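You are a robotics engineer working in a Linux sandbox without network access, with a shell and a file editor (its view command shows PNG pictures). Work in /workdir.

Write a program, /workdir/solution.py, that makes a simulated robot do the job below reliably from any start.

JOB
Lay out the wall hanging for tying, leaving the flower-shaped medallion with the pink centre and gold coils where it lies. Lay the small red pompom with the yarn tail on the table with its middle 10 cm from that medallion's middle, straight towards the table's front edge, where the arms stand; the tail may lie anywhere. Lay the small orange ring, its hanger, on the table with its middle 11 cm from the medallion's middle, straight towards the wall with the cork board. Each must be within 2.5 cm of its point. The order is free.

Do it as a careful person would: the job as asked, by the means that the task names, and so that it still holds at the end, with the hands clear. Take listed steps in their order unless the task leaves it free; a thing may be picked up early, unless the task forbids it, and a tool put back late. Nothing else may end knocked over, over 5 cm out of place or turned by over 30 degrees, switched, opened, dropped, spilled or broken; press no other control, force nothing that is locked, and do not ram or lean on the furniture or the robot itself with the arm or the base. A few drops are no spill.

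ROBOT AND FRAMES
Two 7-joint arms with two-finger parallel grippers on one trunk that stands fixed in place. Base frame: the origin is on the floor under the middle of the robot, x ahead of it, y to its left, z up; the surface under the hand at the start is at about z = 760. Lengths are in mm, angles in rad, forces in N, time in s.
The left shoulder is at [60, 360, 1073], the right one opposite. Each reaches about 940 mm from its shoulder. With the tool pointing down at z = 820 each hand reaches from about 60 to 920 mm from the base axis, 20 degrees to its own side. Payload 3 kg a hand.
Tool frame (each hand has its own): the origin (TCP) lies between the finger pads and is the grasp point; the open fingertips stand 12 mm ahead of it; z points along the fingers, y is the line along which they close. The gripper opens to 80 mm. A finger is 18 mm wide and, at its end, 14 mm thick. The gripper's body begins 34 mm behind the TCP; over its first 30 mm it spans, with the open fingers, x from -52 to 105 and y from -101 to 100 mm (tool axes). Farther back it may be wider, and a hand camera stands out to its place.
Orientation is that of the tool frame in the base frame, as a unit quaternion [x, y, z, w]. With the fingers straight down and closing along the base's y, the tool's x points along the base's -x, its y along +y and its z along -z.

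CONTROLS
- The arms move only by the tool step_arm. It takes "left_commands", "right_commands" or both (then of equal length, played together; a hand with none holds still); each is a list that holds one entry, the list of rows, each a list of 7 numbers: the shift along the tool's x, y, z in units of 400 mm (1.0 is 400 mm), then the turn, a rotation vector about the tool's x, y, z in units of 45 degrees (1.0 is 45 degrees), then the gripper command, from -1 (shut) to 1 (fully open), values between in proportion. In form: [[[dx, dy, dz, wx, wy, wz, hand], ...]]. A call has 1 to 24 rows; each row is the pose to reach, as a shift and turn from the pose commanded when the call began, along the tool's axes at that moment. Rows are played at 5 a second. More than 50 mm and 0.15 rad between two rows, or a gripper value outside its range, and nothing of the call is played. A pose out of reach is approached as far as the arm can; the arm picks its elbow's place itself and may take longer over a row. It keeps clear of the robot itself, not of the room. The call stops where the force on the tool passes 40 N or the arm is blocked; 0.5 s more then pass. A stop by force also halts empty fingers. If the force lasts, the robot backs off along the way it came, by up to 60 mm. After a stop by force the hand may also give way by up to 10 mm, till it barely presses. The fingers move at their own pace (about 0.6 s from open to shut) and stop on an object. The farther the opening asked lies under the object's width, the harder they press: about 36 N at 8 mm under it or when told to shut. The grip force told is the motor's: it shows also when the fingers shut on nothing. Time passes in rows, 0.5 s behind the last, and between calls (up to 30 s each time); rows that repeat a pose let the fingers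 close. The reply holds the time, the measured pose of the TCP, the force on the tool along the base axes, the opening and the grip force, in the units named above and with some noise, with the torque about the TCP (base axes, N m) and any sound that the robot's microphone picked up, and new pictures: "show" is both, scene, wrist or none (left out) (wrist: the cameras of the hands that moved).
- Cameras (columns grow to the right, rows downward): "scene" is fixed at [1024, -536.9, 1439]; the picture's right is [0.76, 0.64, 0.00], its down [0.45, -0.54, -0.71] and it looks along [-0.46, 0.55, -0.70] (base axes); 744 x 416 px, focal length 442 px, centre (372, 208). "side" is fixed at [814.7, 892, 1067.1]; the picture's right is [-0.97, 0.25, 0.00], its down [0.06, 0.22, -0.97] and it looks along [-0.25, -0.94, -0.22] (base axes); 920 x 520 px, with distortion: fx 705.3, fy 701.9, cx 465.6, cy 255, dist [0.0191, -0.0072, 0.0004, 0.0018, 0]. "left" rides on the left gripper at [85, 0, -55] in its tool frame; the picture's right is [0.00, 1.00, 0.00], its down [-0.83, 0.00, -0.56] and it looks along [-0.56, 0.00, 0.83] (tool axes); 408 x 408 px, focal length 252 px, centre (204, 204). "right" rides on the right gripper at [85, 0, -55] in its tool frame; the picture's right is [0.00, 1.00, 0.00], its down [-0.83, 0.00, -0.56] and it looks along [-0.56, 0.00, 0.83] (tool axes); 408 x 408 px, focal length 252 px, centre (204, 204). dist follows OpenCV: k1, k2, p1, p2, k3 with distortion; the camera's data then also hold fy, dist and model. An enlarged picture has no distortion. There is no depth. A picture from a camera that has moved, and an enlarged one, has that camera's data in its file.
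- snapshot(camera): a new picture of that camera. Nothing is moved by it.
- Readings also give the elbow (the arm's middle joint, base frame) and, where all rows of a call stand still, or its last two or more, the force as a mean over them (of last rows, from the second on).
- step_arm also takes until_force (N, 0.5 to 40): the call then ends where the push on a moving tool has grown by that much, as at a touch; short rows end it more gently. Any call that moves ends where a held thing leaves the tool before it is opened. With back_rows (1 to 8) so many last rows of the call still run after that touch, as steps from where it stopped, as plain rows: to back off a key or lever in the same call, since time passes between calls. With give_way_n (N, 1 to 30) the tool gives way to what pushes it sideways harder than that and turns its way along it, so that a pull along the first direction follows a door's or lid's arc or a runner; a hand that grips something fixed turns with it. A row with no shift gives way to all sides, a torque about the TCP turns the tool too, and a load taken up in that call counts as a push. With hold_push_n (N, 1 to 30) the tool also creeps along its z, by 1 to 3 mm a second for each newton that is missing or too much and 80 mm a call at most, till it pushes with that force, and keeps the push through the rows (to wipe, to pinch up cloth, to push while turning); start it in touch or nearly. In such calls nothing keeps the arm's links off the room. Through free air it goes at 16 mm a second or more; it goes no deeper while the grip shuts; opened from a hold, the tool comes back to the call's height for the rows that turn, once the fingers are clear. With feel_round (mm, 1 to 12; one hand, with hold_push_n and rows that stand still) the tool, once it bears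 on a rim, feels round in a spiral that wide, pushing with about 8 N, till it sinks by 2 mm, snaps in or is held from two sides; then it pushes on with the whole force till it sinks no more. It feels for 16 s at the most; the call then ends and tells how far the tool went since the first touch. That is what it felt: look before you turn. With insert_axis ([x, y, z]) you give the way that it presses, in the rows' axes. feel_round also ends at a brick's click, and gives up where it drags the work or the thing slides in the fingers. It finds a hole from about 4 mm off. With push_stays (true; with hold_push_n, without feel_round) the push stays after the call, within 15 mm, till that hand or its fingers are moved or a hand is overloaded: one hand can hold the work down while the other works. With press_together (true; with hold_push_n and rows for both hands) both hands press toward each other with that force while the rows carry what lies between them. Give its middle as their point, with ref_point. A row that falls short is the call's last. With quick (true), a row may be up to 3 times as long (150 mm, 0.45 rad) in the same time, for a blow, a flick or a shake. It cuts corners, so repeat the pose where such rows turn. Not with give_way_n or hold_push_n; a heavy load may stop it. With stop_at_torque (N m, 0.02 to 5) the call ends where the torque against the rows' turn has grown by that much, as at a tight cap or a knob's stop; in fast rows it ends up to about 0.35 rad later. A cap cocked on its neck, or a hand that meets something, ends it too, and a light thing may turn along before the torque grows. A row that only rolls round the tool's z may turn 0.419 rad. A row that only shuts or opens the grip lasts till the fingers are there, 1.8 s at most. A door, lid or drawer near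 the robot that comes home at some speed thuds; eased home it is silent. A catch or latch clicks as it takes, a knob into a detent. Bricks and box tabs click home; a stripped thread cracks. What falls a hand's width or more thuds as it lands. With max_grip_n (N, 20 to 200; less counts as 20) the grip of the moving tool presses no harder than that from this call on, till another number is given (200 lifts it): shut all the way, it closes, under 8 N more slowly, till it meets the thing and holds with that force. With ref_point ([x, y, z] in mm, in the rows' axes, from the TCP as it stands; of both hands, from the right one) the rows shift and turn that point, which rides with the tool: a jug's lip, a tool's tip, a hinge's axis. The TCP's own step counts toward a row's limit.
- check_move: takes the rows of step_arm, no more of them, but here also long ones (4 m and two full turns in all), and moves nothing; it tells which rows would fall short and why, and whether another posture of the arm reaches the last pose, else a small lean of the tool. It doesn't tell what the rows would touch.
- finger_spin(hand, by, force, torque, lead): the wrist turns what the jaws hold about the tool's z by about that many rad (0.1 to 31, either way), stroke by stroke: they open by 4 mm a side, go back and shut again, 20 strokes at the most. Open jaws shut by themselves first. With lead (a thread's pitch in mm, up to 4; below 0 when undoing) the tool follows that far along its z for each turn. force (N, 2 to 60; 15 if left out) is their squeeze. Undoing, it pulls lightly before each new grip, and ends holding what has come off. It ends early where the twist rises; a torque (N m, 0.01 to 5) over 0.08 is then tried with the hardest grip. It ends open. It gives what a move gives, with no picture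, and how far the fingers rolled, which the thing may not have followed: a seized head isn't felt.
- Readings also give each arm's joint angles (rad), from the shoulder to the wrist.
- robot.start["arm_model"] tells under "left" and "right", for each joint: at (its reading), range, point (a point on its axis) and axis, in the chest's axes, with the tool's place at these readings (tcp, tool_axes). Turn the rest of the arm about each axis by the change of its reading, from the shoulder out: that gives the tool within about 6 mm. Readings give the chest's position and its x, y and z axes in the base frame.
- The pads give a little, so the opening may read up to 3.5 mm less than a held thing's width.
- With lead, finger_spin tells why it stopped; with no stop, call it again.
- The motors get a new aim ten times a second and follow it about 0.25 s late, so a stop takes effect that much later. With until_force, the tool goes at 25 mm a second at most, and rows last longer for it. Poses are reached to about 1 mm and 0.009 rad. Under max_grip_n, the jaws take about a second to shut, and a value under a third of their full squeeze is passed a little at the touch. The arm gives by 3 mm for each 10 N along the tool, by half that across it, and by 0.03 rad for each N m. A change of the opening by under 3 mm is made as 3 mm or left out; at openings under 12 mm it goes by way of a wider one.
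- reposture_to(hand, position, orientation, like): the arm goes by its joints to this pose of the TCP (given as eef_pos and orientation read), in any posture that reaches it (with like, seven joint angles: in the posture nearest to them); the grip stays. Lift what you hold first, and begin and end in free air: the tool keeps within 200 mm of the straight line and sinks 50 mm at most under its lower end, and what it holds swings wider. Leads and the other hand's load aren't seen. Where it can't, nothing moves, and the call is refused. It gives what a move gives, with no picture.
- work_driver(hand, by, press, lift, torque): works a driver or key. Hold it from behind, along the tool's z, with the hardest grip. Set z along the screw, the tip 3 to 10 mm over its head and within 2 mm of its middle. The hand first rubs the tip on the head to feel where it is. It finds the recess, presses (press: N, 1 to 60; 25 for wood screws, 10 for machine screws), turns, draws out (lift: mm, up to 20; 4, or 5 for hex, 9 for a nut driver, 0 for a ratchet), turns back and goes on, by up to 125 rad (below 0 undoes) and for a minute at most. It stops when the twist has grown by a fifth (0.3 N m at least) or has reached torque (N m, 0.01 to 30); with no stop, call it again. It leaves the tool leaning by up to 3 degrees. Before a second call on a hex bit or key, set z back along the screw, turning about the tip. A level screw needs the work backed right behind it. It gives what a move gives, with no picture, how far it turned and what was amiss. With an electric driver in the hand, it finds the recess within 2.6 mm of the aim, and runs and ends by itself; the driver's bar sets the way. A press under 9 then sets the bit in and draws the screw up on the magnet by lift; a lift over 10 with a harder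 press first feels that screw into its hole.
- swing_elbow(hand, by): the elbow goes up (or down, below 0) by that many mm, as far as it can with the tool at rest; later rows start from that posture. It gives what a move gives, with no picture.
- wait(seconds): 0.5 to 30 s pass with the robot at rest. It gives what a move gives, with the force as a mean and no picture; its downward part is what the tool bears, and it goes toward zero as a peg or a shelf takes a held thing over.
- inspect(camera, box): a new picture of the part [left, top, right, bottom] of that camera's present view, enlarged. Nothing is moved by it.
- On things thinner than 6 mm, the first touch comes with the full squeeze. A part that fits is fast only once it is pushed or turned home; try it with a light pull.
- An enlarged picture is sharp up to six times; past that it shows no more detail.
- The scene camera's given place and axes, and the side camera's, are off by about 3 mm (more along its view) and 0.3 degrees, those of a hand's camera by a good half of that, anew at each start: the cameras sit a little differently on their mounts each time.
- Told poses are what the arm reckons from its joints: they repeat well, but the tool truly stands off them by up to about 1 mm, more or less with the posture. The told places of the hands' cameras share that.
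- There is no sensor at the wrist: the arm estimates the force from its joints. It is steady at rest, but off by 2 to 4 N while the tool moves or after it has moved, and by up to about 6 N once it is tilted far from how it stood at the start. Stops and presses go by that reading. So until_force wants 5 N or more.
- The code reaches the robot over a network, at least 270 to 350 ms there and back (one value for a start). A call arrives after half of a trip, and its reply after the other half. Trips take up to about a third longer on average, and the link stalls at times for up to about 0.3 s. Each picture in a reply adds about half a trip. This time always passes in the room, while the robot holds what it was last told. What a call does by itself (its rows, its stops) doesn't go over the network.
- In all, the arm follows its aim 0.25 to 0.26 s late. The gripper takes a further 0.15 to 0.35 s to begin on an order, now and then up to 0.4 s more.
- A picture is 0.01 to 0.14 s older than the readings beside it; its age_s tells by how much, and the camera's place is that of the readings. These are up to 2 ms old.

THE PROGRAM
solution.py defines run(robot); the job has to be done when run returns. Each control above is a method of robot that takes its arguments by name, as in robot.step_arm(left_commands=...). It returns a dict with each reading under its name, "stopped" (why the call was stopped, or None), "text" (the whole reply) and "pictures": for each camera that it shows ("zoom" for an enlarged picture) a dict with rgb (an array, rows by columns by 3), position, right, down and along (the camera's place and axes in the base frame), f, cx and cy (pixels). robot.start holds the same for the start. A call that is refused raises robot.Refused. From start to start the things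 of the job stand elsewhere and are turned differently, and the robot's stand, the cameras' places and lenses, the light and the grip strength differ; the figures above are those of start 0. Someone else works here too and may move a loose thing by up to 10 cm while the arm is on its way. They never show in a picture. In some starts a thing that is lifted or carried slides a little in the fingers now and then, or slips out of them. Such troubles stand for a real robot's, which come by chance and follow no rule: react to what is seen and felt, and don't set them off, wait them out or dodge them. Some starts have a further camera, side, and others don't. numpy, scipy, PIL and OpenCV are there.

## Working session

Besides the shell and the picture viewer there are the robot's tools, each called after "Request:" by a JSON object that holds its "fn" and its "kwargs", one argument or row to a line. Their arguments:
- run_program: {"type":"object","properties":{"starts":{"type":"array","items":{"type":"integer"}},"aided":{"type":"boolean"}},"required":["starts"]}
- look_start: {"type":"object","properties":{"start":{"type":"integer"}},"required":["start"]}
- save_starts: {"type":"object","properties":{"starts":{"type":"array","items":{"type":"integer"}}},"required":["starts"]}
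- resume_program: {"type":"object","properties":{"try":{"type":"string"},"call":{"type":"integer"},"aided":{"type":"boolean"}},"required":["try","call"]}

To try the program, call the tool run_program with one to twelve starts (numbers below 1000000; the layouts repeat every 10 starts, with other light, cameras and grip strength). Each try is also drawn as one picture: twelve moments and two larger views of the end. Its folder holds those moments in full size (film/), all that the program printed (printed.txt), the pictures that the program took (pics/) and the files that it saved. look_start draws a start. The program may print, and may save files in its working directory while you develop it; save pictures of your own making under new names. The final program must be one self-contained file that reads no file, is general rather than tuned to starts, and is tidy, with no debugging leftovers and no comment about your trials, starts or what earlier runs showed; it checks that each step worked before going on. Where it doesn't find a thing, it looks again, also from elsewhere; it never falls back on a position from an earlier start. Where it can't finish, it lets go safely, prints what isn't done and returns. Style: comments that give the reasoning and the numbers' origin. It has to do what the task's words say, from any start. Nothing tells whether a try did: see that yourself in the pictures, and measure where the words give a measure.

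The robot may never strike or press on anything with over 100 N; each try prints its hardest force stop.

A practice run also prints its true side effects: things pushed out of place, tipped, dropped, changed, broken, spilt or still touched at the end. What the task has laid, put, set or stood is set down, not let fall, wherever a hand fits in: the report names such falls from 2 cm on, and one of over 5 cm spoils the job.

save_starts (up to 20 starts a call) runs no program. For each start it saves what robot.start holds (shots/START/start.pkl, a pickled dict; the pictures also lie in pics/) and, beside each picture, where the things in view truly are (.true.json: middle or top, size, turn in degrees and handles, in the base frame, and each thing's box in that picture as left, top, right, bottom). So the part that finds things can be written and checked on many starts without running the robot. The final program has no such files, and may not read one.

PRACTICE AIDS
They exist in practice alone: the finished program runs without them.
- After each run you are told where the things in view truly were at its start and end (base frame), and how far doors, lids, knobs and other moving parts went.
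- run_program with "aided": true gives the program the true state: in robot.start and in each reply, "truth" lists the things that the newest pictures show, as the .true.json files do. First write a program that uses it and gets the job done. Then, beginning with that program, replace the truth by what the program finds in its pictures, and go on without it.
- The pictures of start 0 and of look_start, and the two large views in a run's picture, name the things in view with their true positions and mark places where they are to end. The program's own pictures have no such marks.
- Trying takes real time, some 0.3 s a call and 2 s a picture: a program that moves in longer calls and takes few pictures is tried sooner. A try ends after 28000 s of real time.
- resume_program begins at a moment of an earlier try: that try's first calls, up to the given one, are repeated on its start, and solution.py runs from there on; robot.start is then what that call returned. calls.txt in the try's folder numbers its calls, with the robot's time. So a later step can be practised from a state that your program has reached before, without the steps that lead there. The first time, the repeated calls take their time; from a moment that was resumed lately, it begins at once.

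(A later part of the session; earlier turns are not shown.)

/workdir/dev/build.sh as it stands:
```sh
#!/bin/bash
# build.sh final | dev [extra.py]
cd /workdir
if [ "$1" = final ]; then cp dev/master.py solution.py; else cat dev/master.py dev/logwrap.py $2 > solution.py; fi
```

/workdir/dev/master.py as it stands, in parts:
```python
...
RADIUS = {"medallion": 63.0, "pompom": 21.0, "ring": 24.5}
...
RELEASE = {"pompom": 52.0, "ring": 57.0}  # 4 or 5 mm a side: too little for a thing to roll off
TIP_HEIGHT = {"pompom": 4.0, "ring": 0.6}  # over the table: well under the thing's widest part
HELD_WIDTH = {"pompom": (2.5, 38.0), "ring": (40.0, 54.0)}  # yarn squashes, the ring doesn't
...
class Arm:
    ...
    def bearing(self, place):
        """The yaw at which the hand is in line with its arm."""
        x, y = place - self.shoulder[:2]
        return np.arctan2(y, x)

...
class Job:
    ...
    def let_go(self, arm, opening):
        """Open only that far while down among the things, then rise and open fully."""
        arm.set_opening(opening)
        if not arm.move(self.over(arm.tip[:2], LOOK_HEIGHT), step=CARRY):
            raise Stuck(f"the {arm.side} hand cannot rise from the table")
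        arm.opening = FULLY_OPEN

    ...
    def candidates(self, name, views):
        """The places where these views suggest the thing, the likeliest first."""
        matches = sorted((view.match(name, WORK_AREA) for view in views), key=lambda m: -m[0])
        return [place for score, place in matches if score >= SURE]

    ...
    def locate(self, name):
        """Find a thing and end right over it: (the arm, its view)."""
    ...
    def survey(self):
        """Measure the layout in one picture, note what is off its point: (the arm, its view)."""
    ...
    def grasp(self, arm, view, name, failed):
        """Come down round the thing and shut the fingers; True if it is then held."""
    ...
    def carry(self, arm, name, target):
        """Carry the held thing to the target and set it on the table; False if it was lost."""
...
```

Request:
{"fn": "run_program", "kwargs": {
  "starts": [106,107,109,110,111,112,113,114,115,118]
}}

```text
start 106: the program ran to its end; ended at 93 s after 31 calls; force stops 0; side effects: none; picture: runs/011_start106/film.png
truly, at the start (base frame, mm): pompom middle [604.0, 66.0, 775.0]; craft table top [655.0, 100.0, 760.0], turned -90.0 degrees; craft ring middle [479.0, -141.0, 764.0], turned -56.0 degrees; plain paper coil middle [525.0, 480.0, 764.0], turned 62.0 degrees; plain paper coil middle [580.0, 490.0, 764.0], turned -20.0 degrees; plain paper coil middle [645.0, 505.0, 764.0], turned 3.0 degrees; plain paper coil middle [555.0, 535.0, 764.0], turned -157.0 degrees; plain paper coil middle [630.0, 548.0, 764.0], turned -23.0 degrees; bangle medallion middle [679.0, 235.0, 765.0], turned -90.0 degrees; plain paper coil middle [680.0, 540.0, 764.0], turned -3.0 degrees; red yarn tail middle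 [646.0, 205.0, 765.0]; half-made medallion middle [571.0, -295.0, 765.0], turned -90.0 degrees; newspaper tube middle [616.0, 602.0, 763.0], turned 0.0 degrees; newspaper tube middle [621.0, 620.0, 763.0], turned 0.0 degrees; glass bangle middle [700.0, -260.0, 762.0], turned -25.0 degrees; newspaper tube middle [628.0, 637.0, 763.0], turned 0.0 degrees
truly, at the end (base frame, mm): pompom middle [577.0, 234.0, 776.0]; craft table top [655.0, 100.0, 760.0], turned -90.0 degrees; craft ring middle [789.0, 237.0, 764.0], turned -51.0 degrees; red yarn tail middle [632.0, 239.0, 765.0]; bangle medallion middle [679.0, 235.0, 765.0], turned -90.0 degrees; plain paper coil middle [580.0, 490.0, 764.0], turned -20.0 degrees; plain paper coil middle [525.0, 480.0, 764.0], turned 62.0 degrees; yarn trimming middle [760.0, 41.0, 761.0], turned -90.0 degrees; yellow yarn tail middle [863.0, 283.0, 762.0]; plain paper coil middle [645.0, 505.0, 764.0], turned 3.0 degrees; pompom middle [884.0, 175.0, 774.0]; gold paper coil middle [555.0, -415.0, 764.0], turned -42.0 degrees; plain paper coil middle [555.0, 535.0, 764.0], turned -157.0 degrees; hot glue stick middle [700.0, -546.0, 864.0], slid to 0.0 (shut 0.0, open 55.0); gold paper coil middle [535.0, -375.0, 764.0], turned -10.0 degrees; plain paper coil middle [630.0, 548.0, 764.0], turned -23.0 degrees
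truly, parts that move: hot glue stick slides from 0 (shut) to 55 (open) mm: 0 at the start, 0 to 0 on the way, 0 at the end
The pompom lies 4 mm from its point.
The ring did not get there: stopped in row 13 (left hand): the held thing left the tool; the commanded pose is now the measured one.
The pompom lies 4 mm from its point.
The ring lies 2 mm from its point.
Done: the pompom and the ring lie on their points.

start 107: the program ran to its end; ended at 66 s after 22 calls; force stops 0; side effects: none; picture: runs/011_start107/film.png
truly, at the start (base frame, mm): pompom middle [604.0, 66.0, 775.0]; craft table top [655.0, 100.0, 760.0], turned -90.0 degrees; craft ring middle [642.0, -20.0, 764.0], turned -92.0 degrees; plain paper coil middle [525.0, 480.0, 764.0], turned 62.0 degrees; plain paper coil middle [580.0, 490.0, 764.0], turned -20.0 degrees; plain paper coil middle [555.0, 535.0, 764.0], turned -157.0 degrees; plain paper coil middle [645.0, 505.0, 764.0], turned 3.0 degrees; plain paper coil middle [630.0, 548.0, 764.0], turned -23.0 degrees; half-made medallion middle [571.0, -295.0, 765.0], turned -90.0 degrees; glass bangle middle [700.0, -260.0, 762.0], turned -25.0 degrees; plain paper coil middle [680.0, 540.0, 764.0], turned -3.0 degrees; newspaper tube middle [616.0, 602.0, 763.0], turned 0.0 degrees; newspaper tube middle [621.0, 620.0, 763.0], turned 0.0 degrees; newspaper tube middle [628.0, 637.0, 763.0], turned 0.0 degrees; newspaper tube middle [619.0, 654.0, 763.0], turned 1.0 degrees; bangle medallion middle [679.0, 235.0, 765.0], turned -90.0 degrees
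truly, at the end (base frame, mm): pompom middle [581.0, 236.0, 776.0]; craft table top [655.0, 100.0, 760.0], turned -90.0 degrees; craft ring middle [788.0, 238.0, 764.0], turned -107.0 degrees; red yarn tail middle [631.0, 236.0, 765.0]; bangle medallion middle [679.0, 235.0, 765.0], turned -90.0 degrees; plain paper coil middle [525.0, 480.0, 764.0], turned 62.0 degrees; plain paper coil middle [580.0, 490.0, 764.0], turned -20.0 degrees; yellow yarn tail middle [863.0, 283.0, 762.0]; plain paper coil middle [645.0, 505.0, 764.0], turned 3.0 degrees; pompom middle [884.0, 175.0, 774.0]; gold paper coil middle [555.0, -415.0, 764.0], turned -42.0 degrees; plain paper coil middle [555.0, 535.0, 764.0], turned -157.0 degrees; hot glue stick middle [700.0, -546.0, 864.0], slid to 0.0 (shut 0.0, open 55.0); gold paper coil middle [535.0, -375.0, 764.0], turned -10.0 degrees; plain paper coil middle [630.0, 548.0, 764.0], turned -23.0 degrees; plain paper coil middle [680.0, 540.0, 764.0], turned -3.0 degrees
truly, parts that move: hot glue stick slides from 0 (shut) to 55 (open) mm: 0 at the start, 0 to 0 on the way, 0 at the end
The pompom lies 1 mm from its point.
The pompom lies 2 mm from its point.
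The ring lies 4 mm from its point.
Done: the pompom and the ring lie on their points.

start 109: the program ran to its end; ended at 69 s after 23 calls; force stops 0; side effects: none; picture: runs/011_start109/film.png
truly, at the start (base frame, mm): pompom middle [604.0, 66.0, 775.0]; craft table top [655.0, 100.0, 760.0], turned -90.0 degrees; craft ring middle [540.0, -87.0, 764.0], turned -37.0 degrees; half-made medallion middle [571.0, -295.0, 765.0], turned -90.0 degrees; glass bangle middle [700.0, -260.0, 762.0], turned -25.0 degrees; plain paper coil middle [525.0, 480.0, 764.0], turned 62.0 degrees; plain paper coil middle [580.0, 490.0, 764.0], turned -20.0 degrees; red yarn tail middle [646.0, 205.0, 765.0]; bangle medallion middle [679.0, 235.0, 765.0], turned -90.0 degrees; plain paper coil middle [555.0, 535.0, 764.0], turned -157.0 degrees; plain paper coil middle [645.0, 505.0, 764.0], turned 3.0 degrees; card disc middle [785.0, -275.0, 760.0], turned -90.0 degrees; gold paper coil middle [535.0, -375.0, 764.0], turned -10.0 degrees; plain paper coil middle [630.0, 548.0, 764.0], turned -23.0 degrees; plain paper coil middle [680.0, 540.0, 764.0], turned -3.0 degrees; gold paper coil middle [555.0, -415.0, 764.0], turned -42.0 degrees
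truly, at the end (base frame, mm): pompom middle [576.0, 233.0, 776.0]; craft table top [655.0, 100.0, 760.0], turned -90.0 degrees; craft ring middle [790.0, 236.0, 764.0], turned -36.0 degrees; red yarn tail middle [632.0, 238.0, 765.0]; bangle medallion middle [679.0, 235.0, 765.0], turned -90.0 degrees; yarn trimming middle [687.0, 78.0, 761.0], turned -90.0 degrees; plain paper coil middle [580.0, 490.0, 764.0], turned -20.0 degrees; plain paper coil middle [525.0, 480.0, 764.0], turned 62.0 degrees; yellow yarn tail middle [863.0, 283.0, 762.0]; plain paper coil middle [645.0, 505.0, 764.0], turned 3.0 degrees; pompom middle [884.0, 175.0, 774.0]; gold paper coil middle [555.0, -415.0, 764.0], turned -42.0 degrees; plain paper coil middle [555.0, 535.0, 764.0], turned -157.0 degrees; hot glue stick middle [700.0, -546.0, 864.0], slid to 0.0 (shut 0.0, open 55.0); gold paper coil middle [535.0, -375.0, 764.0], turned -10.0 degrees; plain paper coil middle [630.0, 548.0, 764.0], turned -23.0 degrees
truly, parts that move: hot glue stick slides from 0 (shut) to 55 (open) mm: 0 at the start, 0 to 0 on the way, 0 at the end; glue gun trigger turns from 0 (shut) to 17 (open) degrees: -0 at the start, -0 to -0 on the way, -0 at the end
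The pompom lies 4 mm from its point.
The pompom lies 4 mm from its point.
The ring lies 1 mm from its point.
Done: the pompom and the ring lie on their points.

start 110: the program ran to its end; ended at 71 s after 23 calls; force stops 0; side effects: none; picture: runs/011_start110/film.png
truly, at the start (base frame, mm): pompom middle [654.0, 16.0, 775.0]; craft table top [705.0, 50.0, 760.0], turned -90.0 degrees; craft ring middle [575.0, -229.0, 764.0], turned -20.0 degrees; plain paper coil middle [575.0, 430.0, 764.0], turned 62.0 degrees; plain paper coil middle [630.0, 440.0, 764.0], turned -20.0 degrees; plain paper coil middle [605.0, 485.0, 764.0], turned -157.0 degrees; plain paper coil middle [695.0, 455.0, 764.0], turned 3.0 degrees; half-made medallion middle [621.0, -345.0, 765.0], turned -90.0 degrees; glass bangle middle [750.0, -310.0, 762.0], turned -25.0 degrees; plain paper coil middle [680.0, 498.0, 764.0], turned -24.0 degrees; plain paper coil middle [730.0, 490.0, 764.0], turned -3.0 degrees; bangle medallion middle [729.0, 185.0, 765.0], turned -90.0 degrees; newspaper tube middle [666.0, 552.0, 763.0], turned 0.0 degrees; red yarn tail middle [696.0, 155.0, 765.0]; newspaper tube middle [671.0, 569.0, 763.0], turned 0.0 degrees; card disc middle [835.0, -325.0, 760.0], turned -90.0 degrees
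truly, at the end (base frame, mm): pompom middle [625.0, 180.0, 776.0]; craft table top [705.0, 50.0, 760.0], turned -90.0 degrees; craft ring middle [837.0, 185.0, 764.0], turned -12.0 degrees; red yarn tail middle [681.0, 183.0, 765.0]; bangle medallion middle [729.0, 185.0, 765.0], turned -90.0 degrees; yarn trimming middle [737.0, 28.0, 761.0], turned -90.0 degrees; plain paper coil middle [630.0, 440.0, 764.0], turned -20.0 degrees; plain paper coil middle [575.0, 430.0, 764.0], turned 62.0 degrees; yellow yarn tail middle [913.0, 233.0, 762.0]; plain paper coil middle [695.0, 455.0, 764.0], turned 3.0 degrees; pompom middle [934.0, 125.0, 774.0]; plain paper coil middle [605.0, 485.0, 764.0], turned -157.0 degrees; gold paper coil middle [605.0, -465.0, 764.0], turned -42.0 degrees; gold paper coil middle [585.0, -425.0, 764.0], turned -10.0 degrees; plain paper coil middle [680.0, 498.0, 764.0], turned -24.0 degrees; plain paper coil middle [730.0, 490.0, 764.0], turned -3.0 degrees
truly, parts that move: glue gun switch slides from 0 (shut) to 7 (open) mm: 0 at the start, 0 to 0 on the way, 0 at the end; glue gun trigger turns from 0 (shut) to 17 (open) degrees: -0 at the start, -0 to -0 on the way, -0 at the end
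The pompom lies 7 mm from its point.
The pompom lies 8 mm from its point.
The ring lies 2 mm from its point.
Done: the pompom and the ring lie on their points.

start 111: the program ran to its end; ended at 70 s after 23 calls; force stops 0; side effects: none; picture: runs/011_start111/film.png
truly, at the start (base frame, mm): pompom middle [654.0, 116.0, 775.0]; craft table top [705.0, 150.0, 760.0], turned -90.0 degrees; craft ring middle [663.0, 33.0, 764.0], turned 126.0 degrees; red yarn tail middle [696.0, 255.0, 765.0]; plain paper coil middle [575.0, 530.0, 764.0], turned 62.0 degrees; bangle medallion middle [730.0, 285.0, 765.0], turned -90.0 degrees; half-made medallion middle [621.0, -245.0, 765.0], turned -90.0 degrees; glass bangle middle [750.0, -210.0, 762.0], turned -25.0 degrees; plain paper coil middle [630.0, 540.0, 764.0], turned -20.0 degrees; yarn trimming middle [811.0, 91.0, 761.0], turned -90.0 degrees; plain paper coil middle [605.0, 585.0, 764.0], turned -157.0 degrees; yarn trimming middle [828.0, 119.0, 761.0], turned -90.0 degrees; gold paper coil middle [585.0, -325.0, 764.0], turned -10.0 degrees; plain paper coil middle [695.0, 555.0, 764.0], turned 3.0 degrees; card disc middle [835.0, -225.0, 760.0], turned -90.0 degrees; plain paper coil middle [680.0, 598.0, 764.0], turned -24.0 degrees
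truly, at the end (base frame, mm): pompom middle [628.0, 282.0, 776.0]; craft table top [705.0, 150.0, 760.0], turned -90.0 degrees; craft ring middle [840.0, 283.0, 764.0], turned 124.0 degrees; red yarn tail middle [682.0, 287.0, 765.0]; bangle medallion middle [730.0, 285.0, 765.0], turned -90.0 degrees; yarn trimming middle [828.0, 119.0, 761.0], turned -90.0 degrees; yarn trimming middle [811.0, 91.0, 761.0], turned -90.0 degrees; plain paper coil middle [630.0, 540.0, 764.0], turned -20.0 degrees; plain paper coil middle [575.0, 530.0, 764.0], turned 62.0 degrees; yellow yarn tail middle [914.0, 333.0, 762.0]; plain paper coil middle [695.0, 555.0, 764.0], turned 3.0 degrees; pompom middle [934.0, 225.0, 774.0]; plain paper coil middle [605.0, 585.0, 764.0], turned -157.0 degrees; plain paper coil middle [680.0, 598.0, 764.0], turned -24.0 degrees; plain paper coil middle [730.0, 590.0, 764.0], turned -3.0 degrees; pompom middle [951.0, 149.0, 776.0]
truly, parts that move: hot glue stick slides from 0 (shut) to 55 (open) mm: 0 at the start, 0 to 0 on the way, 0 at the end
The pompom lies 3 mm from its point.
The pompom lies 3 mm from its point.
The ring lies 2 mm from its point.
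Done: the pompom and the ring lie on their points.

start 112: the program ran to its end; ended at 64 s after 22 calls; force stops 0; side effects: none; picture: runs/011_start112/film.png
truly, at the start (base frame, mm): pompom middle [604.0, -34.0, 775.0]; craft table top [655.0, 0.0, 760.0], turned -90.0 degrees; craft ring middle [657.0, -127.0, 764.0], turned 62.0 degrees; plain paper coil middle [525.0, 380.0, 764.0], turned 62.0 degrees; half-made medallion middle [571.0, -395.0, 765.0], turned -90.0 degrees; plain paper coil middle [580.0, 390.0, 764.0], turned -20.0 degrees; plain paper coil middle [555.0, 435.0, 764.0], turned -157.0 degrees; glass bangle middle [700.0, -360.0, 762.0], turned -25.0 degrees; plain paper coil middle [645.0, 405.0, 764.0], turned 3.0 degrees; plain paper coil middle [630.0, 448.0, 764.0], turned -24.0 degrees; red yarn tail middle [646.0, 105.0, 765.0]; gold paper coil middle [535.0, -475.0, 764.0], turned -10.0 degrees; bangle medallion middle [679.0, 135.0, 765.0], turned -90.0 degrees; plain paper coil middle [680.0, 440.0, 764.0], turned -3.0 degrees; newspaper tube middle [616.0, 502.0, 763.0], turned 0.0 degrees; card disc middle [785.0, -375.0, 760.0], turned -90.0 degrees
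truly, at the end (base frame, mm): pompom middle [576.0, 132.0, 776.0]; craft table top [655.0, 0.0, 760.0], turned -90.0 degrees; craft ring middle [790.0, 135.0, 764.0], turned 64.0 degrees; red yarn tail middle [632.0, 137.0, 765.0]; bangle medallion middle [679.0, 135.0, 765.0], turned -90.0 degrees; plain paper coil middle [580.0, 390.0, 764.0], turned -20.0 degrees; plain paper coil middle [525.0, 380.0, 764.0], turned 62.0 degrees; gold paper coil middle [535.0, -475.0, 764.0], turned -10.0 degrees; gold paper coil middle [555.0, -515.0, 764.0], turned -42.0 degrees; yellow yarn tail middle [863.0, 183.0, 762.0]; plain paper coil middle [645.0, 405.0, 764.0], turned 3.0 degrees; pompom middle [884.0, 75.0, 774.0]; plain paper coil middle [555.0, 435.0, 764.0], turned -157.0 degrees; plain paper coil middle [630.0, 448.0, 764.0], turned -24.0 degrees; plain paper coil middle [680.0, 440.0, 764.0], turned -3.0 degrees; hot glue stick middle [700.0, -647.0, 864.0], slid to 0.0 (shut 0.0, open 55.0)
truly, parts that move: hot glue stick slides from 0 (shut) to 55 (open) mm: 0 at the start, 0 to 0 on the way, 0 at the end
The pompom lies 6 mm from its point.
The pompom lies 5 mm from its point.
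The ring lies 2 mm from its point.
Done: the pompom and the ring lie on their points.

start 113: the program ran to its end; ended at 66 s after 23 calls; force stops 0; side effects: none; picture: runs/011_start113/film.png
truly, at the start (base frame, mm): pompom middle [604.0, 66.0, 775.0]; craft table top [655.0, 100.0, 760.0], turned -90.0 degrees; craft ring middle [485.0, 103.0, 764.0], turned 3.0 degrees; half-made medallion middle [571.0, -295.0, 765.0], turned -90.0 degrees; yarn trimming middle [760.0, 41.0, 761.0], turned -90.0 degrees; glass bangle middle [700.0, -260.0, 762.0], turned -25.0 degrees; plain paper coil middle [525.0, 480.0, 764.0], turned 62.0 degrees; plain paper coil middle [580.0, 490.0, 764.0], turned -20.0 degrees; red yarn tail middle [646.0, 205.0, 765.0]; plain paper coil middle [555.0, 535.0, 764.0], turned -157.0 degrees; gold paper coil middle [535.0, -375.0, 764.0], turned -10.0 degrees; bangle medallion middle [679.0, 235.0, 765.0], turned -90.0 degrees; card disc middle [785.0, -275.0, 760.0], turned -90.0 degrees; plain paper coil middle [645.0, 505.0, 764.0], turned 3.0 degrees; green yarn tail middle [879.0, -8.0, 762.0]; gold paper coil middle [555.0, -415.0, 764.0], turned -42.0 degrees
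truly, at the end (base frame, mm): pompom middle [577.0, 231.0, 775.0]; craft table top [655.0, 100.0, 760.0], turned -90.0 degrees; craft ring middle [789.0, 235.0, 764.0], turned -3.0 degrees; red yarn tail middle [633.0, 236.0, 765.0]; bangle medallion middle [679.0, 235.0, 765.0], turned -90.0 degrees; yarn trimming middle [760.0, 41.0, 761.0], turned -90.0 degrees; plain paper coil middle [580.0, 490.0, 764.0], turned -20.0 degrees; plain paper coil middle [525.0, 480.0, 764.0], turned 62.0 degrees; yellow yarn tail middle [863.0, 283.0, 762.0]; plain paper coil middle [645.0, 505.0, 764.0], turned 3.0 degrees; pompom middle [884.0, 175.0, 774.0]; gold paper coil middle [555.0, -415.0, 764.0], turned -42.0 degrees; plain paper coil middle [555.0, 535.0, 764.0], turned -157.0 degrees; hot glue stick middle [700.0, -546.0, 864.0], slid to 0.0 (shut 0.0, open 55.0); gold paper coil middle [535.0, -375.0, 764.0], turned -10.0 degrees; plain paper coil middle [630.0, 548.0, 764.0], turned -23.0 degrees
truly, parts that move: hot glue stick slides from 0 (shut) to 55 (open) mm: 0 at the start, 0 to 0 on the way, 0 at the end
The pompom lies 4 mm from its point.
The pompom lies 3 mm from its point.
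The ring lies 1 mm from its point.
Done: the pompom and the ring lie on their points.

start 114: the program ran to its end; ended at 70 s after 23 calls; force stops 0; side effects: none; picture: runs/011_start114/film.png
truly, at the start (base frame, mm): pompom middle [604.0, 66.0, 775.0]; craft table top [655.0, 100.0, 760.0], turned -90.0 degrees; craft ring middle [608.0, -29.0, 764.0], turned -68.0 degrees; half-made medallion middle [571.0, -295.0, 765.0], turned -90.0 degrees; plain paper coil middle [525.0, 480.0, 764.0], turned 62.0 degrees; red yarn tail middle [646.0, 205.0, 765.0]; plain paper coil middle [580.0, 490.0, 764.0], turned -20.0 degrees; bangle medallion middle [680.0, 235.0, 765.0], turned -90.0 degrees; glass bangle middle [700.0, -260.0, 762.0], turned -25.0 degrees; plain paper coil middle [555.0, 535.0, 764.0], turned -157.0 degrees; plain paper coil middle [645.0, 505.0, 764.0], turned 3.0 degrees; gold paper coil middle [535.0, -375.0, 764.0], turned -10.0 degrees; plain paper coil middle [630.0, 548.0, 764.0], turned -24.0 degrees; plain paper coil middle [680.0, 540.0, 764.0], turned -3.0 degrees; gold paper coil middle [555.0, -415.0, 764.0], turned -42.0 degrees; newspaper tube middle [616.0, 602.0, 763.0], turned 0.0 degrees
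truly, at the end (base frame, mm): pompom middle [577.0, 233.0, 776.0]; craft table top [655.0, 100.0, 760.0], turned -90.0 degrees; craft ring middle [791.0, 236.0, 764.0], turned -70.0 degrees; red yarn tail middle [632.0, 237.0, 765.0]; bangle medallion middle [680.0, 235.0, 765.0], turned -90.0 degrees; plain paper coil middle [580.0, 490.0, 764.0], turned -20.0 degrees; plain paper coil middle [525.0, 480.0, 764.0], turned 62.0 degrees; yellow yarn tail middle [864.0, 283.0, 762.0]; plain paper coil middle [645.0, 505.0, 764.0], turned 3.0 degrees; pompom middle [884.0, 175.0, 774.0]; gold paper coil middle [555.0, -415.0, 764.0], turned -42.0 degrees; plain paper coil middle [555.0, 535.0, 764.0], turned -157.0 degrees; hot glue stick middle [700.0, -547.0, 864.0], slid to 0.0 (shut 0.0, open 55.0); gold paper coil middle [535.0, -375.0, 764.0], turned -10.0 degrees; pompom middle [901.0, 99.0, 776.0]; glue gun switch middle [700.0, -466.0, 844.0], slid to 0.0 (shut 0.0, open 7.0)
truly, parts that move: hot glue stick slides from 0 (shut) to 55 (open) mm: 0 at the start, 0 to 0 on the way, 0 at the end; glue gun switch slides from 0 (shut) to 7 (open) mm: 0 at the start, 0 to 0 on the way, 0 at the end
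The pompom lies 4 mm from its point.
The pompom lies 4 mm from its point.
The ring lies 2 mm from its point.
Done: the pompom and the ring lie on their points.

start 115: the program ran to its end; ended at 69 s after 24 calls; force stops 0; side effects: none; picture: runs/011_start115/film.png
truly, at the start (base frame, mm): pompom middle [604.0, 66.0, 775.0]; craft table top [655.0, 100.0, 760.0], turned -90.0 degrees; craft ring middle [621.0, -61.0, 764.0], turned 54.0 degrees; plain paper coil middle [525.0, 480.0, 764.0], turned 62.0 degrees; plain paper coil middle [580.0, 490.0, 764.0], turned -20.0 degrees; red yarn tail middle [646.0, 205.0, 765.0]; plain paper coil middle [555.0, 535.0, 764.0], turned -157.0 degrees; bangle medallion middle [680.0, 235.0, 765.0], turned -90.0 degrees; plain paper coil middle [645.0, 505.0, 764.0], turned 3.0 degrees; plain paper coil middle [630.0, 548.0, 764.0], turned -24.0 degrees; plain paper coil middle [680.0, 540.0, 764.0], turned -3.0 degrees; half-made medallion middle [571.0, -295.0, 765.0], turned -90.0 degrees; newspaper tube middle [616.0, 602.0, 763.0], turned 0.0 degrees; newspaper tube middle [621.0, 619.0, 763.0], turned 0.0 degrees; glass bangle middle [700.0, -260.0, 762.0], turned -25.0 degrees; newspaper tube middle [628.0, 637.0, 763.0], turned 0.0 degrees
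truly, at the end (base frame, mm): pompom middle [575.0, 231.0, 776.0]; craft table top [655.0, 100.0, 760.0], turned -90.0 degrees; craft ring middle [789.0, 234.0, 764.0], turned 55.0 degrees; red yarn tail middle [630.0, 235.0, 765.0]; bangle medallion middle [680.0, 235.0, 765.0], turned -90.0 degrees; yarn trimming middle [687.0, 78.0, 761.0], turned -90.0 degrees; plain paper coil middle [580.0, 490.0, 764.0], turned -20.0 degrees; plain paper coil middle [525.0, 480.0, 764.0], turned 62.0 degrees; yellow yarn tail middle [864.0, 283.0, 762.0]; plain paper coil middle [645.0, 505.0, 764.0], turned 3.0 degrees; pompom middle [884.0, 175.0, 774.0]; gold paper coil middle [555.0, -415.0, 764.0], turned -42.0 degrees; plain paper coil middle [555.0, 535.0, 764.0], turned -157.0 degrees; hot glue stick middle [700.0, -547.0, 864.0], slid to 0.0 (shut 0.0, open 55.0); gold paper coil middle [535.0, -375.0, 764.0], turned -10.0 degrees; plain paper coil middle [630.0, 548.0, 764.0], turned -24.0 degrees
truly, parts that move: hot glue stick slides from 0 (shut) to 55 (open) mm: 0 at the start, 0 to 0 on the way, 0 at the end
The pompom lies 5 mm from its point.
A finger met something beside the ring.
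The pompom lies 6 mm from its point.
The ring lies 2 mm from its point.
Done: the pompom and the ring lie on their points.

start 118: the program ran to its end; ended at 70 s after 23 calls; force stops 0; side effects: none; picture: runs/011_start118/film.png
truly, at the start (base frame, mm): pompom middle [654.0, 66.0, 775.0]; craft table top [705.0, 100.0, 760.0], turned -90.0 degrees; craft ring middle [627.0, 10.0, 764.0], turned -10.0 degrees; plain paper coil middle [575.0, 480.0, 764.0], turned 62.0 degrees; plain paper coil middle [630.0, 490.0, 764.0], turned -20.0 degrees; plain paper coil middle [605.0, 535.0, 764.0], turned -157.0 degrees; plain paper coil middle [695.0, 505.0, 764.0], turned 3.0 degrees; plain paper coil middle [680.0, 548.0, 764.0], turned -24.0 degrees; half-made medallion middle [621.0, -295.0, 765.0], turned -90.0 degrees; newspaper tube middle [666.0, 602.0, 763.0], turned 0.0 degrees; plain paper coil middle [730.0, 540.0, 764.0], turned -3.0 degrees; red yarn tail middle [696.0, 205.0, 765.0]; bangle medallion middle [730.0, 235.0, 765.0], turned -90.0 degrees; newspaper tube middle [671.0, 619.0, 763.0], turned 0.0 degrees; gold paper coil middle [585.0, -375.0, 764.0], turned -10.0 degrees; newspaper tube middle [678.0, 637.0, 763.0], turned 0.0 degrees
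truly, at the end (base frame, mm): pompom middle [626.0, 231.0, 776.0]; craft table top [705.0, 100.0, 760.0], turned -90.0 degrees; craft ring middle [841.0, 236.0, 764.0], turned 1.0 degrees; red yarn tail middle [681.0, 237.0, 765.0]; bangle medallion middle [730.0, 235.0, 765.0], turned -90.0 degrees; yarn trimming middle [810.0, 41.0, 761.0], turned -90.0 degrees; plain paper coil middle [630.0, 490.0, 764.0], turned -20.0 degrees; plain paper coil middle [575.0, 480.0, 764.0], turned 62.0 degrees; yellow yarn tail middle [914.0, 283.0, 762.0]; plain paper coil middle [695.0, 505.0, 764.0], turned 3.0 degrees; pompom middle [934.0, 175.0, 774.0]; plain paper coil middle [605.0, 535.0, 764.0], turned -157.0 degrees; plain paper coil middle [680.0, 548.0, 764.0], turned -24.0 degrees; plain paper coil middle [730.0, 540.0, 764.0], turned -3.0 degrees; pompom middle [951.0, 99.0, 776.0]; gold paper coil middle [605.0, -415.0, 764.0], turned -42.0 degrees
The pompom lies 6 mm from its point.
The pompom lies 6 mm from its point.
The ring lies 2 mm from its point.
Done: the pompom and the ring lie on their points.
```

```bash
cd /workdir && cat runs/011_start106/log.txt | cut -c1-260; cat runs/011_start115/log.txt | cut -c1-260
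```

```text
  1 t   7.2 r 18 [389.9, -559.7, 1032.4] yaw -31 lean 0.3 F[-0.6, 0.9, -1.0] w80.1    
  2 t   9.7 l  8 [601.8, 232.9, 942.2] yaw -0 lean 0.0 F[-0.4, 1.4, 0.3] w80.1  wrist  
  3 t  12.5 l  8 [605.8, 65.9, 881.6] yaw -28 lean 0.1 F[-0.9, 2.9, -3.0] w80.1  wrist  
  4 t  15.2 l  8 [604.6, 69.2, 817.2] yaw -58 lean 0.3 F[-0.7, 0.8, 0.4] w58.0  wrist  
  5 t  19.1 l 14 [607.2, 66.6, 776.1] yaw -58 lean 0.3 F[-1.0, -0.9, -1.5] w58.0 U   
  6 t  22.4 l  3 [607.1, 66.4, 776.4] yaw -58 lean 0.1 F[-1.9, 0.5, -0.5] w6.6    
  7 t  24.1 l  4 [606.7, 66.4, 795.5] yaw -58 lean 0.1 F[0.5, 0.6, -2.2] w6.6    
  8 t  27.9 l 14 [579.0, 237.2, 796.4] yaw -0 lean 0.6 F[0.2, -0.3, -1.3] w6.6    
  9 t  30.2 l  7 [578.8, 237.4, 777.6] yaw -0 lean 0.3 F[-2.3, -0.7, 0.4] w6.6 U   
 10 t  32.7 l  3 [578.8, 237.3, 777.7] yaw -0 lean 0.3 F[-2.4, -0.7, 0.4] w52.4    
 11 t  35.5 l  9 [578.8, 237.0, 881.6] yaw -0 lean 0.3 F[-2.2, 0.4, -1.8] w52.4    
 12 t  37.2 l  4 [599.3, 236.0, 942.1] yaw -0 lean 0.5 F[-1.8, 0.1, 0.2] w80.1  wrist  
    >> The pompom lies 4 mm from its point.
 13 t  41.8 l 17 [481.3, -146.0, 882.3] yaw -50 lean 0.2 F[-0.5, 0.6, -1.2] w80.1  wrist  
 14 t  45.3 l 12 [478.9, -140.0, 816.5] yaw -2 lean 0.2 F[-1.1, 1.9, -2.2] w66.6  wrist  
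 15 t  49.5 l 15 [478.2, -139.9, 772.9] yaw -2 lean 0.2 F[-2.2, 0.4, 1.2] w66.6 U   
 16 t  51.7 l  3 [478.2, -139.9, 773.2] yaw -2 lean 0.2 F[-2.3, 0.4, 1.4] w47.3    
 17 t  53.4 l  4 [477.9, -138.9, 792.5] yaw -2 lean 0.5 F[-1.7, 0.9, -1.2] w46.9    
 18 t  56.6 l 20 [587.2, -7.0, 792.2] yaw -1 lean 0.3 F[-1.2, 0.1, -1.7] w33.7   stopped in row 13 (left hand): the held thing left the tool; the commanded pose is now the measured one stopped in row 13 (left hand): the held thing left the tool; the commanded 
    >> The ring did not get there: stopped in row 13 (left hand): the held thing left the tool; the commanded pose is now the measured one.
 19 t  58.7 l  3 [587.6, -7.1, 792.4] yaw -1 lean 0.3 F[-0.4, 0.7, -1.2] w66.1    
 20 t  61.3 l  8 [586.9, -6.7, 881.9] yaw -1 lean 0.2 F[-1.1, 0.2, -1.9] w66.1    
 21 t  64.0 l  9 [587.4, -7.5, 881.6] yaw -35 lean 0.4 F[-1.0, 1.0, -0.3] w80.1  wrist  
 22 t  66.9 l  9 [570.7, -27.0, 817.0] yaw -1 lean 0.2 F[-1.8, -0.3, -1.1] w66.0  wrist  
 23 t  71.0 l 15 [570.9, -27.9, 773.0] yaw -1 lean 0.2 F[-2.0, 1.5, 1.1] w66.0 U   
 24 t  74.0 l  3 [571.0, -27.9, 773.4] yaw -1 lean 0.2 F[-1.1, 0.9, 1.0] w47.1    
 25 t  75.8 l  4 [570.4, -28.1, 791.7] yaw -1 lean 0.5 F[-2.4, 0.8, -2.0] w46.9    
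 26 t  79.7 l 15 [681.7, 106.3, 792.5] yaw -1 lean 0.2 F[-3.0, 0.8, -0.4] w46.9    
 27 t  83.5 l 15 [788.1, 237.6, 792.9] yaw 0 lean 0.3 F[-2.4, -0.3, -1.4] w46.9    
 28 t  85.8 l  7 [788.4, 237.1, 775.8] yaw 0 lean 0.1 F[-0.8, 0.6, 3.0] w46.9 U   
 29 t  87.5 l  3 [788.2, 237.6, 774.1] yaw 0 lean 0.1 F[-0.3, -1.0, 0.1] w57.0    
 30 t  90.4 l 10 [788.1, 237.6, 881.8] yaw 0 lean 0.1 F[0.6, 1.2, -2.6] w57.0    
 31 t  93.1 l  9 [598.7, 237.5, 942.9] yaw -0 lean 0.3 F[1.7, -0.2, -0.3] w80.1  wrist  
    >> The pompom lies 4 mm from its point.
    >> The ring lies 2 mm from its point.
    >> Done: the pompom and the ring lie on their points.
  1 t   7.4 r 20 [390.4, -560.2, 1031.8] yaw -31 lean 0.3 F[-0.2, 0.8, 0.7] w80.1    
  2 t  10.0 l  8 [596.4, 224.3, 941.4] yaw -0 lean 0.0 F[-1.2, 1.6, 0.4] w80.1  wrist  
  3 t  12.7 l  8 [605.3, 58.1, 882.2] yaw -29 lean 0.1 F[0.5, 1.9, 0.9] w80.1  wrist  
  4 t  15.2 l  7 [605.4, 64.9, 816.7] yaw -52 lean 0.3 F[-2.1, 2.9, 0.2] w58.0  wrist  
  5 t  19.1 l 14 [605.1, 62.4, 777.1] yaw -52 lean 0.3 F[-0.5, 2.6, 0.6] w58.0 U   
  6 t  21.2 l  3 [605.0, 62.4, 776.4] yaw -52 lean 0.3 F[0.4, 2.9, 1.4] w6.2    
  7 t  22.9 l  4 [605.0, 62.3, 796.1] yaw -52 lean 0.1 F[-1.0, 0.6, -0.5] w6.2    
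  8 t  26.8 l 14 [580.1, 233.4, 796.1] yaw 0 lean 0.3 F[-0.5, 1.9, 0.0] w6.2    
  9 t  29.1 l  7 [579.7, 233.1, 777.3] yaw 0 lean 0.3 F[-0.5, 2.1, 1.6] w6.2 U   
 10 t  31.2 l  3 [579.7, 233.1, 777.3] yaw 0 lean 0.3 F[-0.4, 2.1, 1.0] w52.4    
 11 t  33.9 l  9 [580.3, 232.1, 881.4] yaw 1 lean 0.5 F[-1.8, 2.5, -0.5] w52.4    
 12 t  35.6 l  4 [599.6, 233.5, 942.0] yaw -0 lean 0.2 F[-0.1, 2.2, -1.3] w80.1  wrist  
    >> The pompom lies 5 mm from its point.
 13 t  39.4 l 13 [621.0, -69.7, 882.3] yaw -37 lean 0.2 F[-1.1, 2.4, 1.3] w80.1  wrist  
 14 t  42.4 l  9 [621.0, -62.2, 816.9] yaw -1 lean 0.3 F[0.1, 0.0, -1.5] w66.1  wrist  
 15 t  46.7 l 15 [621.7, -63.3, 773.0] yaw -1 lean 0.3 F[-1.7, 0.8, 2.3] w65.8 U  stopped in row 15 (left hand): the force on the tool changed by as much as was asked; the commanded pose now lies on the row's line, as far along as the tool got stopped in row 1
    >> A finger met something beside the ring.
 16 t  48.0 l  2 [621.6, -63.1, 774.0] yaw -1 lean 0.3 F[-2.0, 0.9, 1.9] w66.1    
 17 t  50.0 l  3 [621.7, -63.2, 774.1] yaw -1 lean 0.3 F[-2.0, 0.8, 1.9] w47.0    
 18 t  51.6 l  4 [621.7, -62.6, 793.4] yaw -1 lean 0.5 F[-0.9, 1.9, -0.1] w47.0    
 19 t  55.3 l 14 [706.1, 85.1, 792.4] yaw -1 lean 0.3 F[-0.4, 1.6, -1.0] w47.0    
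 20 t  59.0 l 14 [789.2, 233.3, 793.1] yaw 0 lean 0.3 F[-1.4, 1.4, -0.6] w47.0    
 21 t  61.3 l  7 [789.8, 233.6, 774.3] yaw 0 lean 0.4 F[-1.5, 0.5, 2.0] w47.0 U   
 22 t  63.2 l  3 [789.6, 233.5, 773.5] yaw 0 lean 0.4 F[-0.5, -0.2, 0.3] w57.1    
 23 t  66.1 l 10 [789.8, 232.8, 881.5] yaw 0 lean 0.4 F[-1.5, 0.1, -0.9] w57.1    
 24 t  68.8 l  9 [599.2, 233.4, 941.6] yaw 0 lean 0.5 F[-0.5, 2.3, 0.6] w80.1  wrist  
    >> The pompom lies 6 mm from its point.
    >> The ring lies 2 mm from its point.
    >> Done: the pompom and the ring lie on their points.
```

View /workdir/runs/011_start106/film.png

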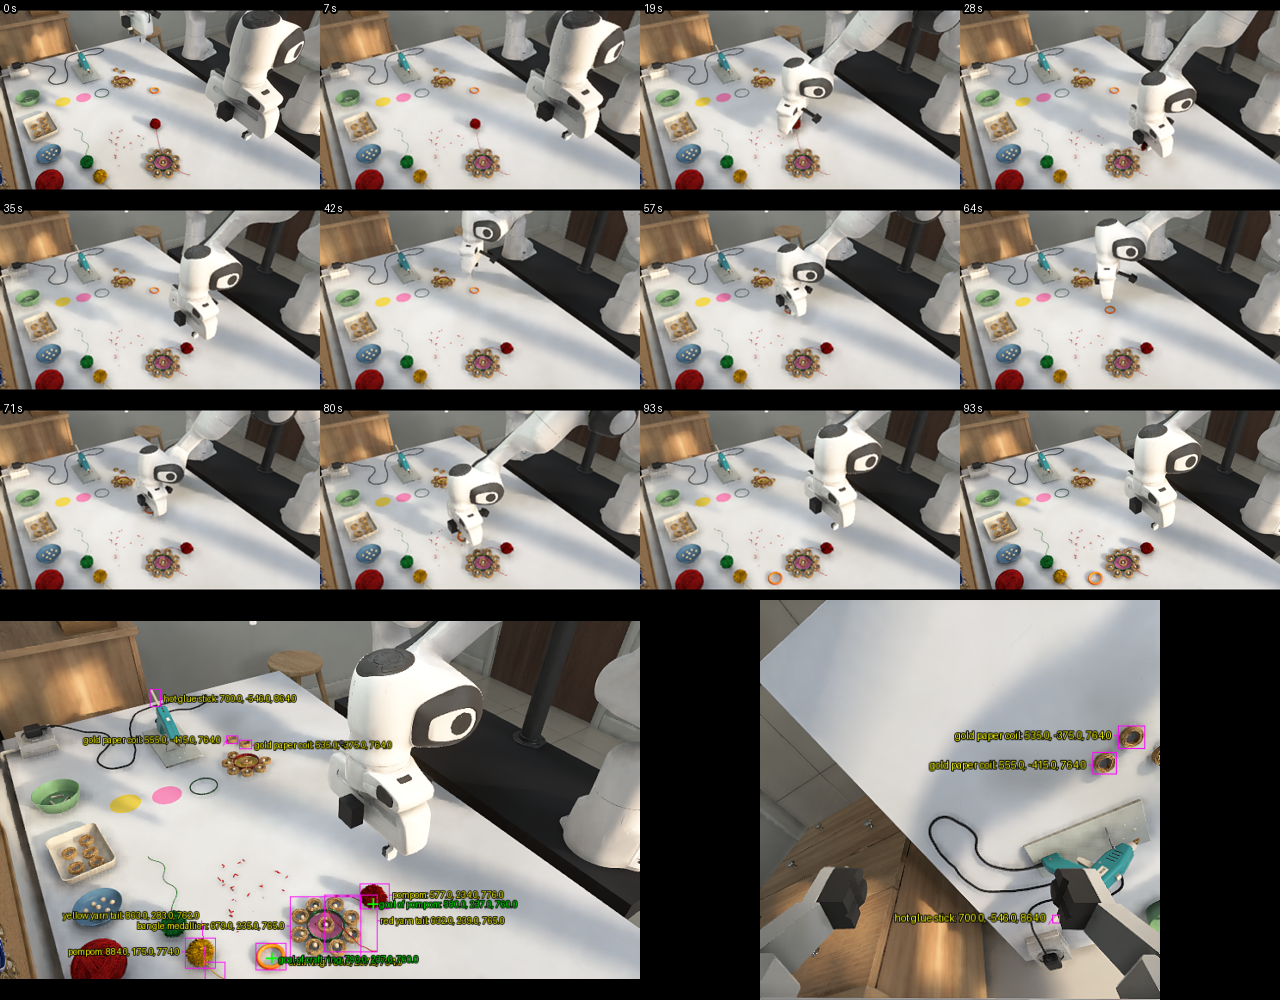

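```bash
cd /workdir && sed -i 's/"ring": 0.6}/"ring": 0.8}/' dev/master.py && cat > dev/pre.py <<'EOF'


# scenario: the robot itself disarranges the table first; the job then starts from the stale start pictures
_do = Job.do
def _shift(job, name, target, side=None):
    if side is not None:
        job.arm_for = lambda place: job.arms[side]
    arm, view = job.locate(name)
    assert job.grasp(arm, view, name, [])
    heading = job.heading
    job.heading = arm.bearing(np.array(target, float))
    assert job.carry(arm, name, np.array(target, float))
    job.heading = heading
    job.let_go(arm, RELEASE[name])
    job.last_seen[name] = np.array(target, float)
    job.__dict__.pop("arm_for", None)
def do(self):
    views = self.views(self.robot.start)
    for name in RADIUS:
        self.last_seen[name] = self.candidates(name, views)[0]
    self.survey()
    SCENE(self)
    print("---- scenario set ----")
    self.last_seen = {}
    _do(self)
Job.do = do
EOF
cat > dev/s1.py <<'EOF'
def SCENE(job):
    m = job.last_seen["medallion"]; r = job.last_seen["ring"]
    if r[1] < -200:      # layout 0: ring 100 mm farther from the left arm
        _shift(job, "ring", (660, -260), 1)
    elif abs(r[0] - 479) < 20:   # layout 6: ring on the pompom's point
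        _shift(job, "ring", m + (-105, -10))
    elif abs(r[1] + 87) < 15:   # layout 9: swapped
        _shift(job, "ring", m + (-105, -10)); _shift(job, "pompom", m + (110, -15))
    elif abs(r[1] + 127) < 15:   # layout 2: ring tight beside the pompom
        _shift(job, "ring", job.last_seen["pompom"] + (-20, -62))
    else:   # pompom tight beside the medallion
        _shift(job, "pompom", m + (-20, -92))
EOF
cat dev/pre.py dev/s1.py > dev/x.py; dev/build.sh dev dev/x.py
```

```text
(no output)
```

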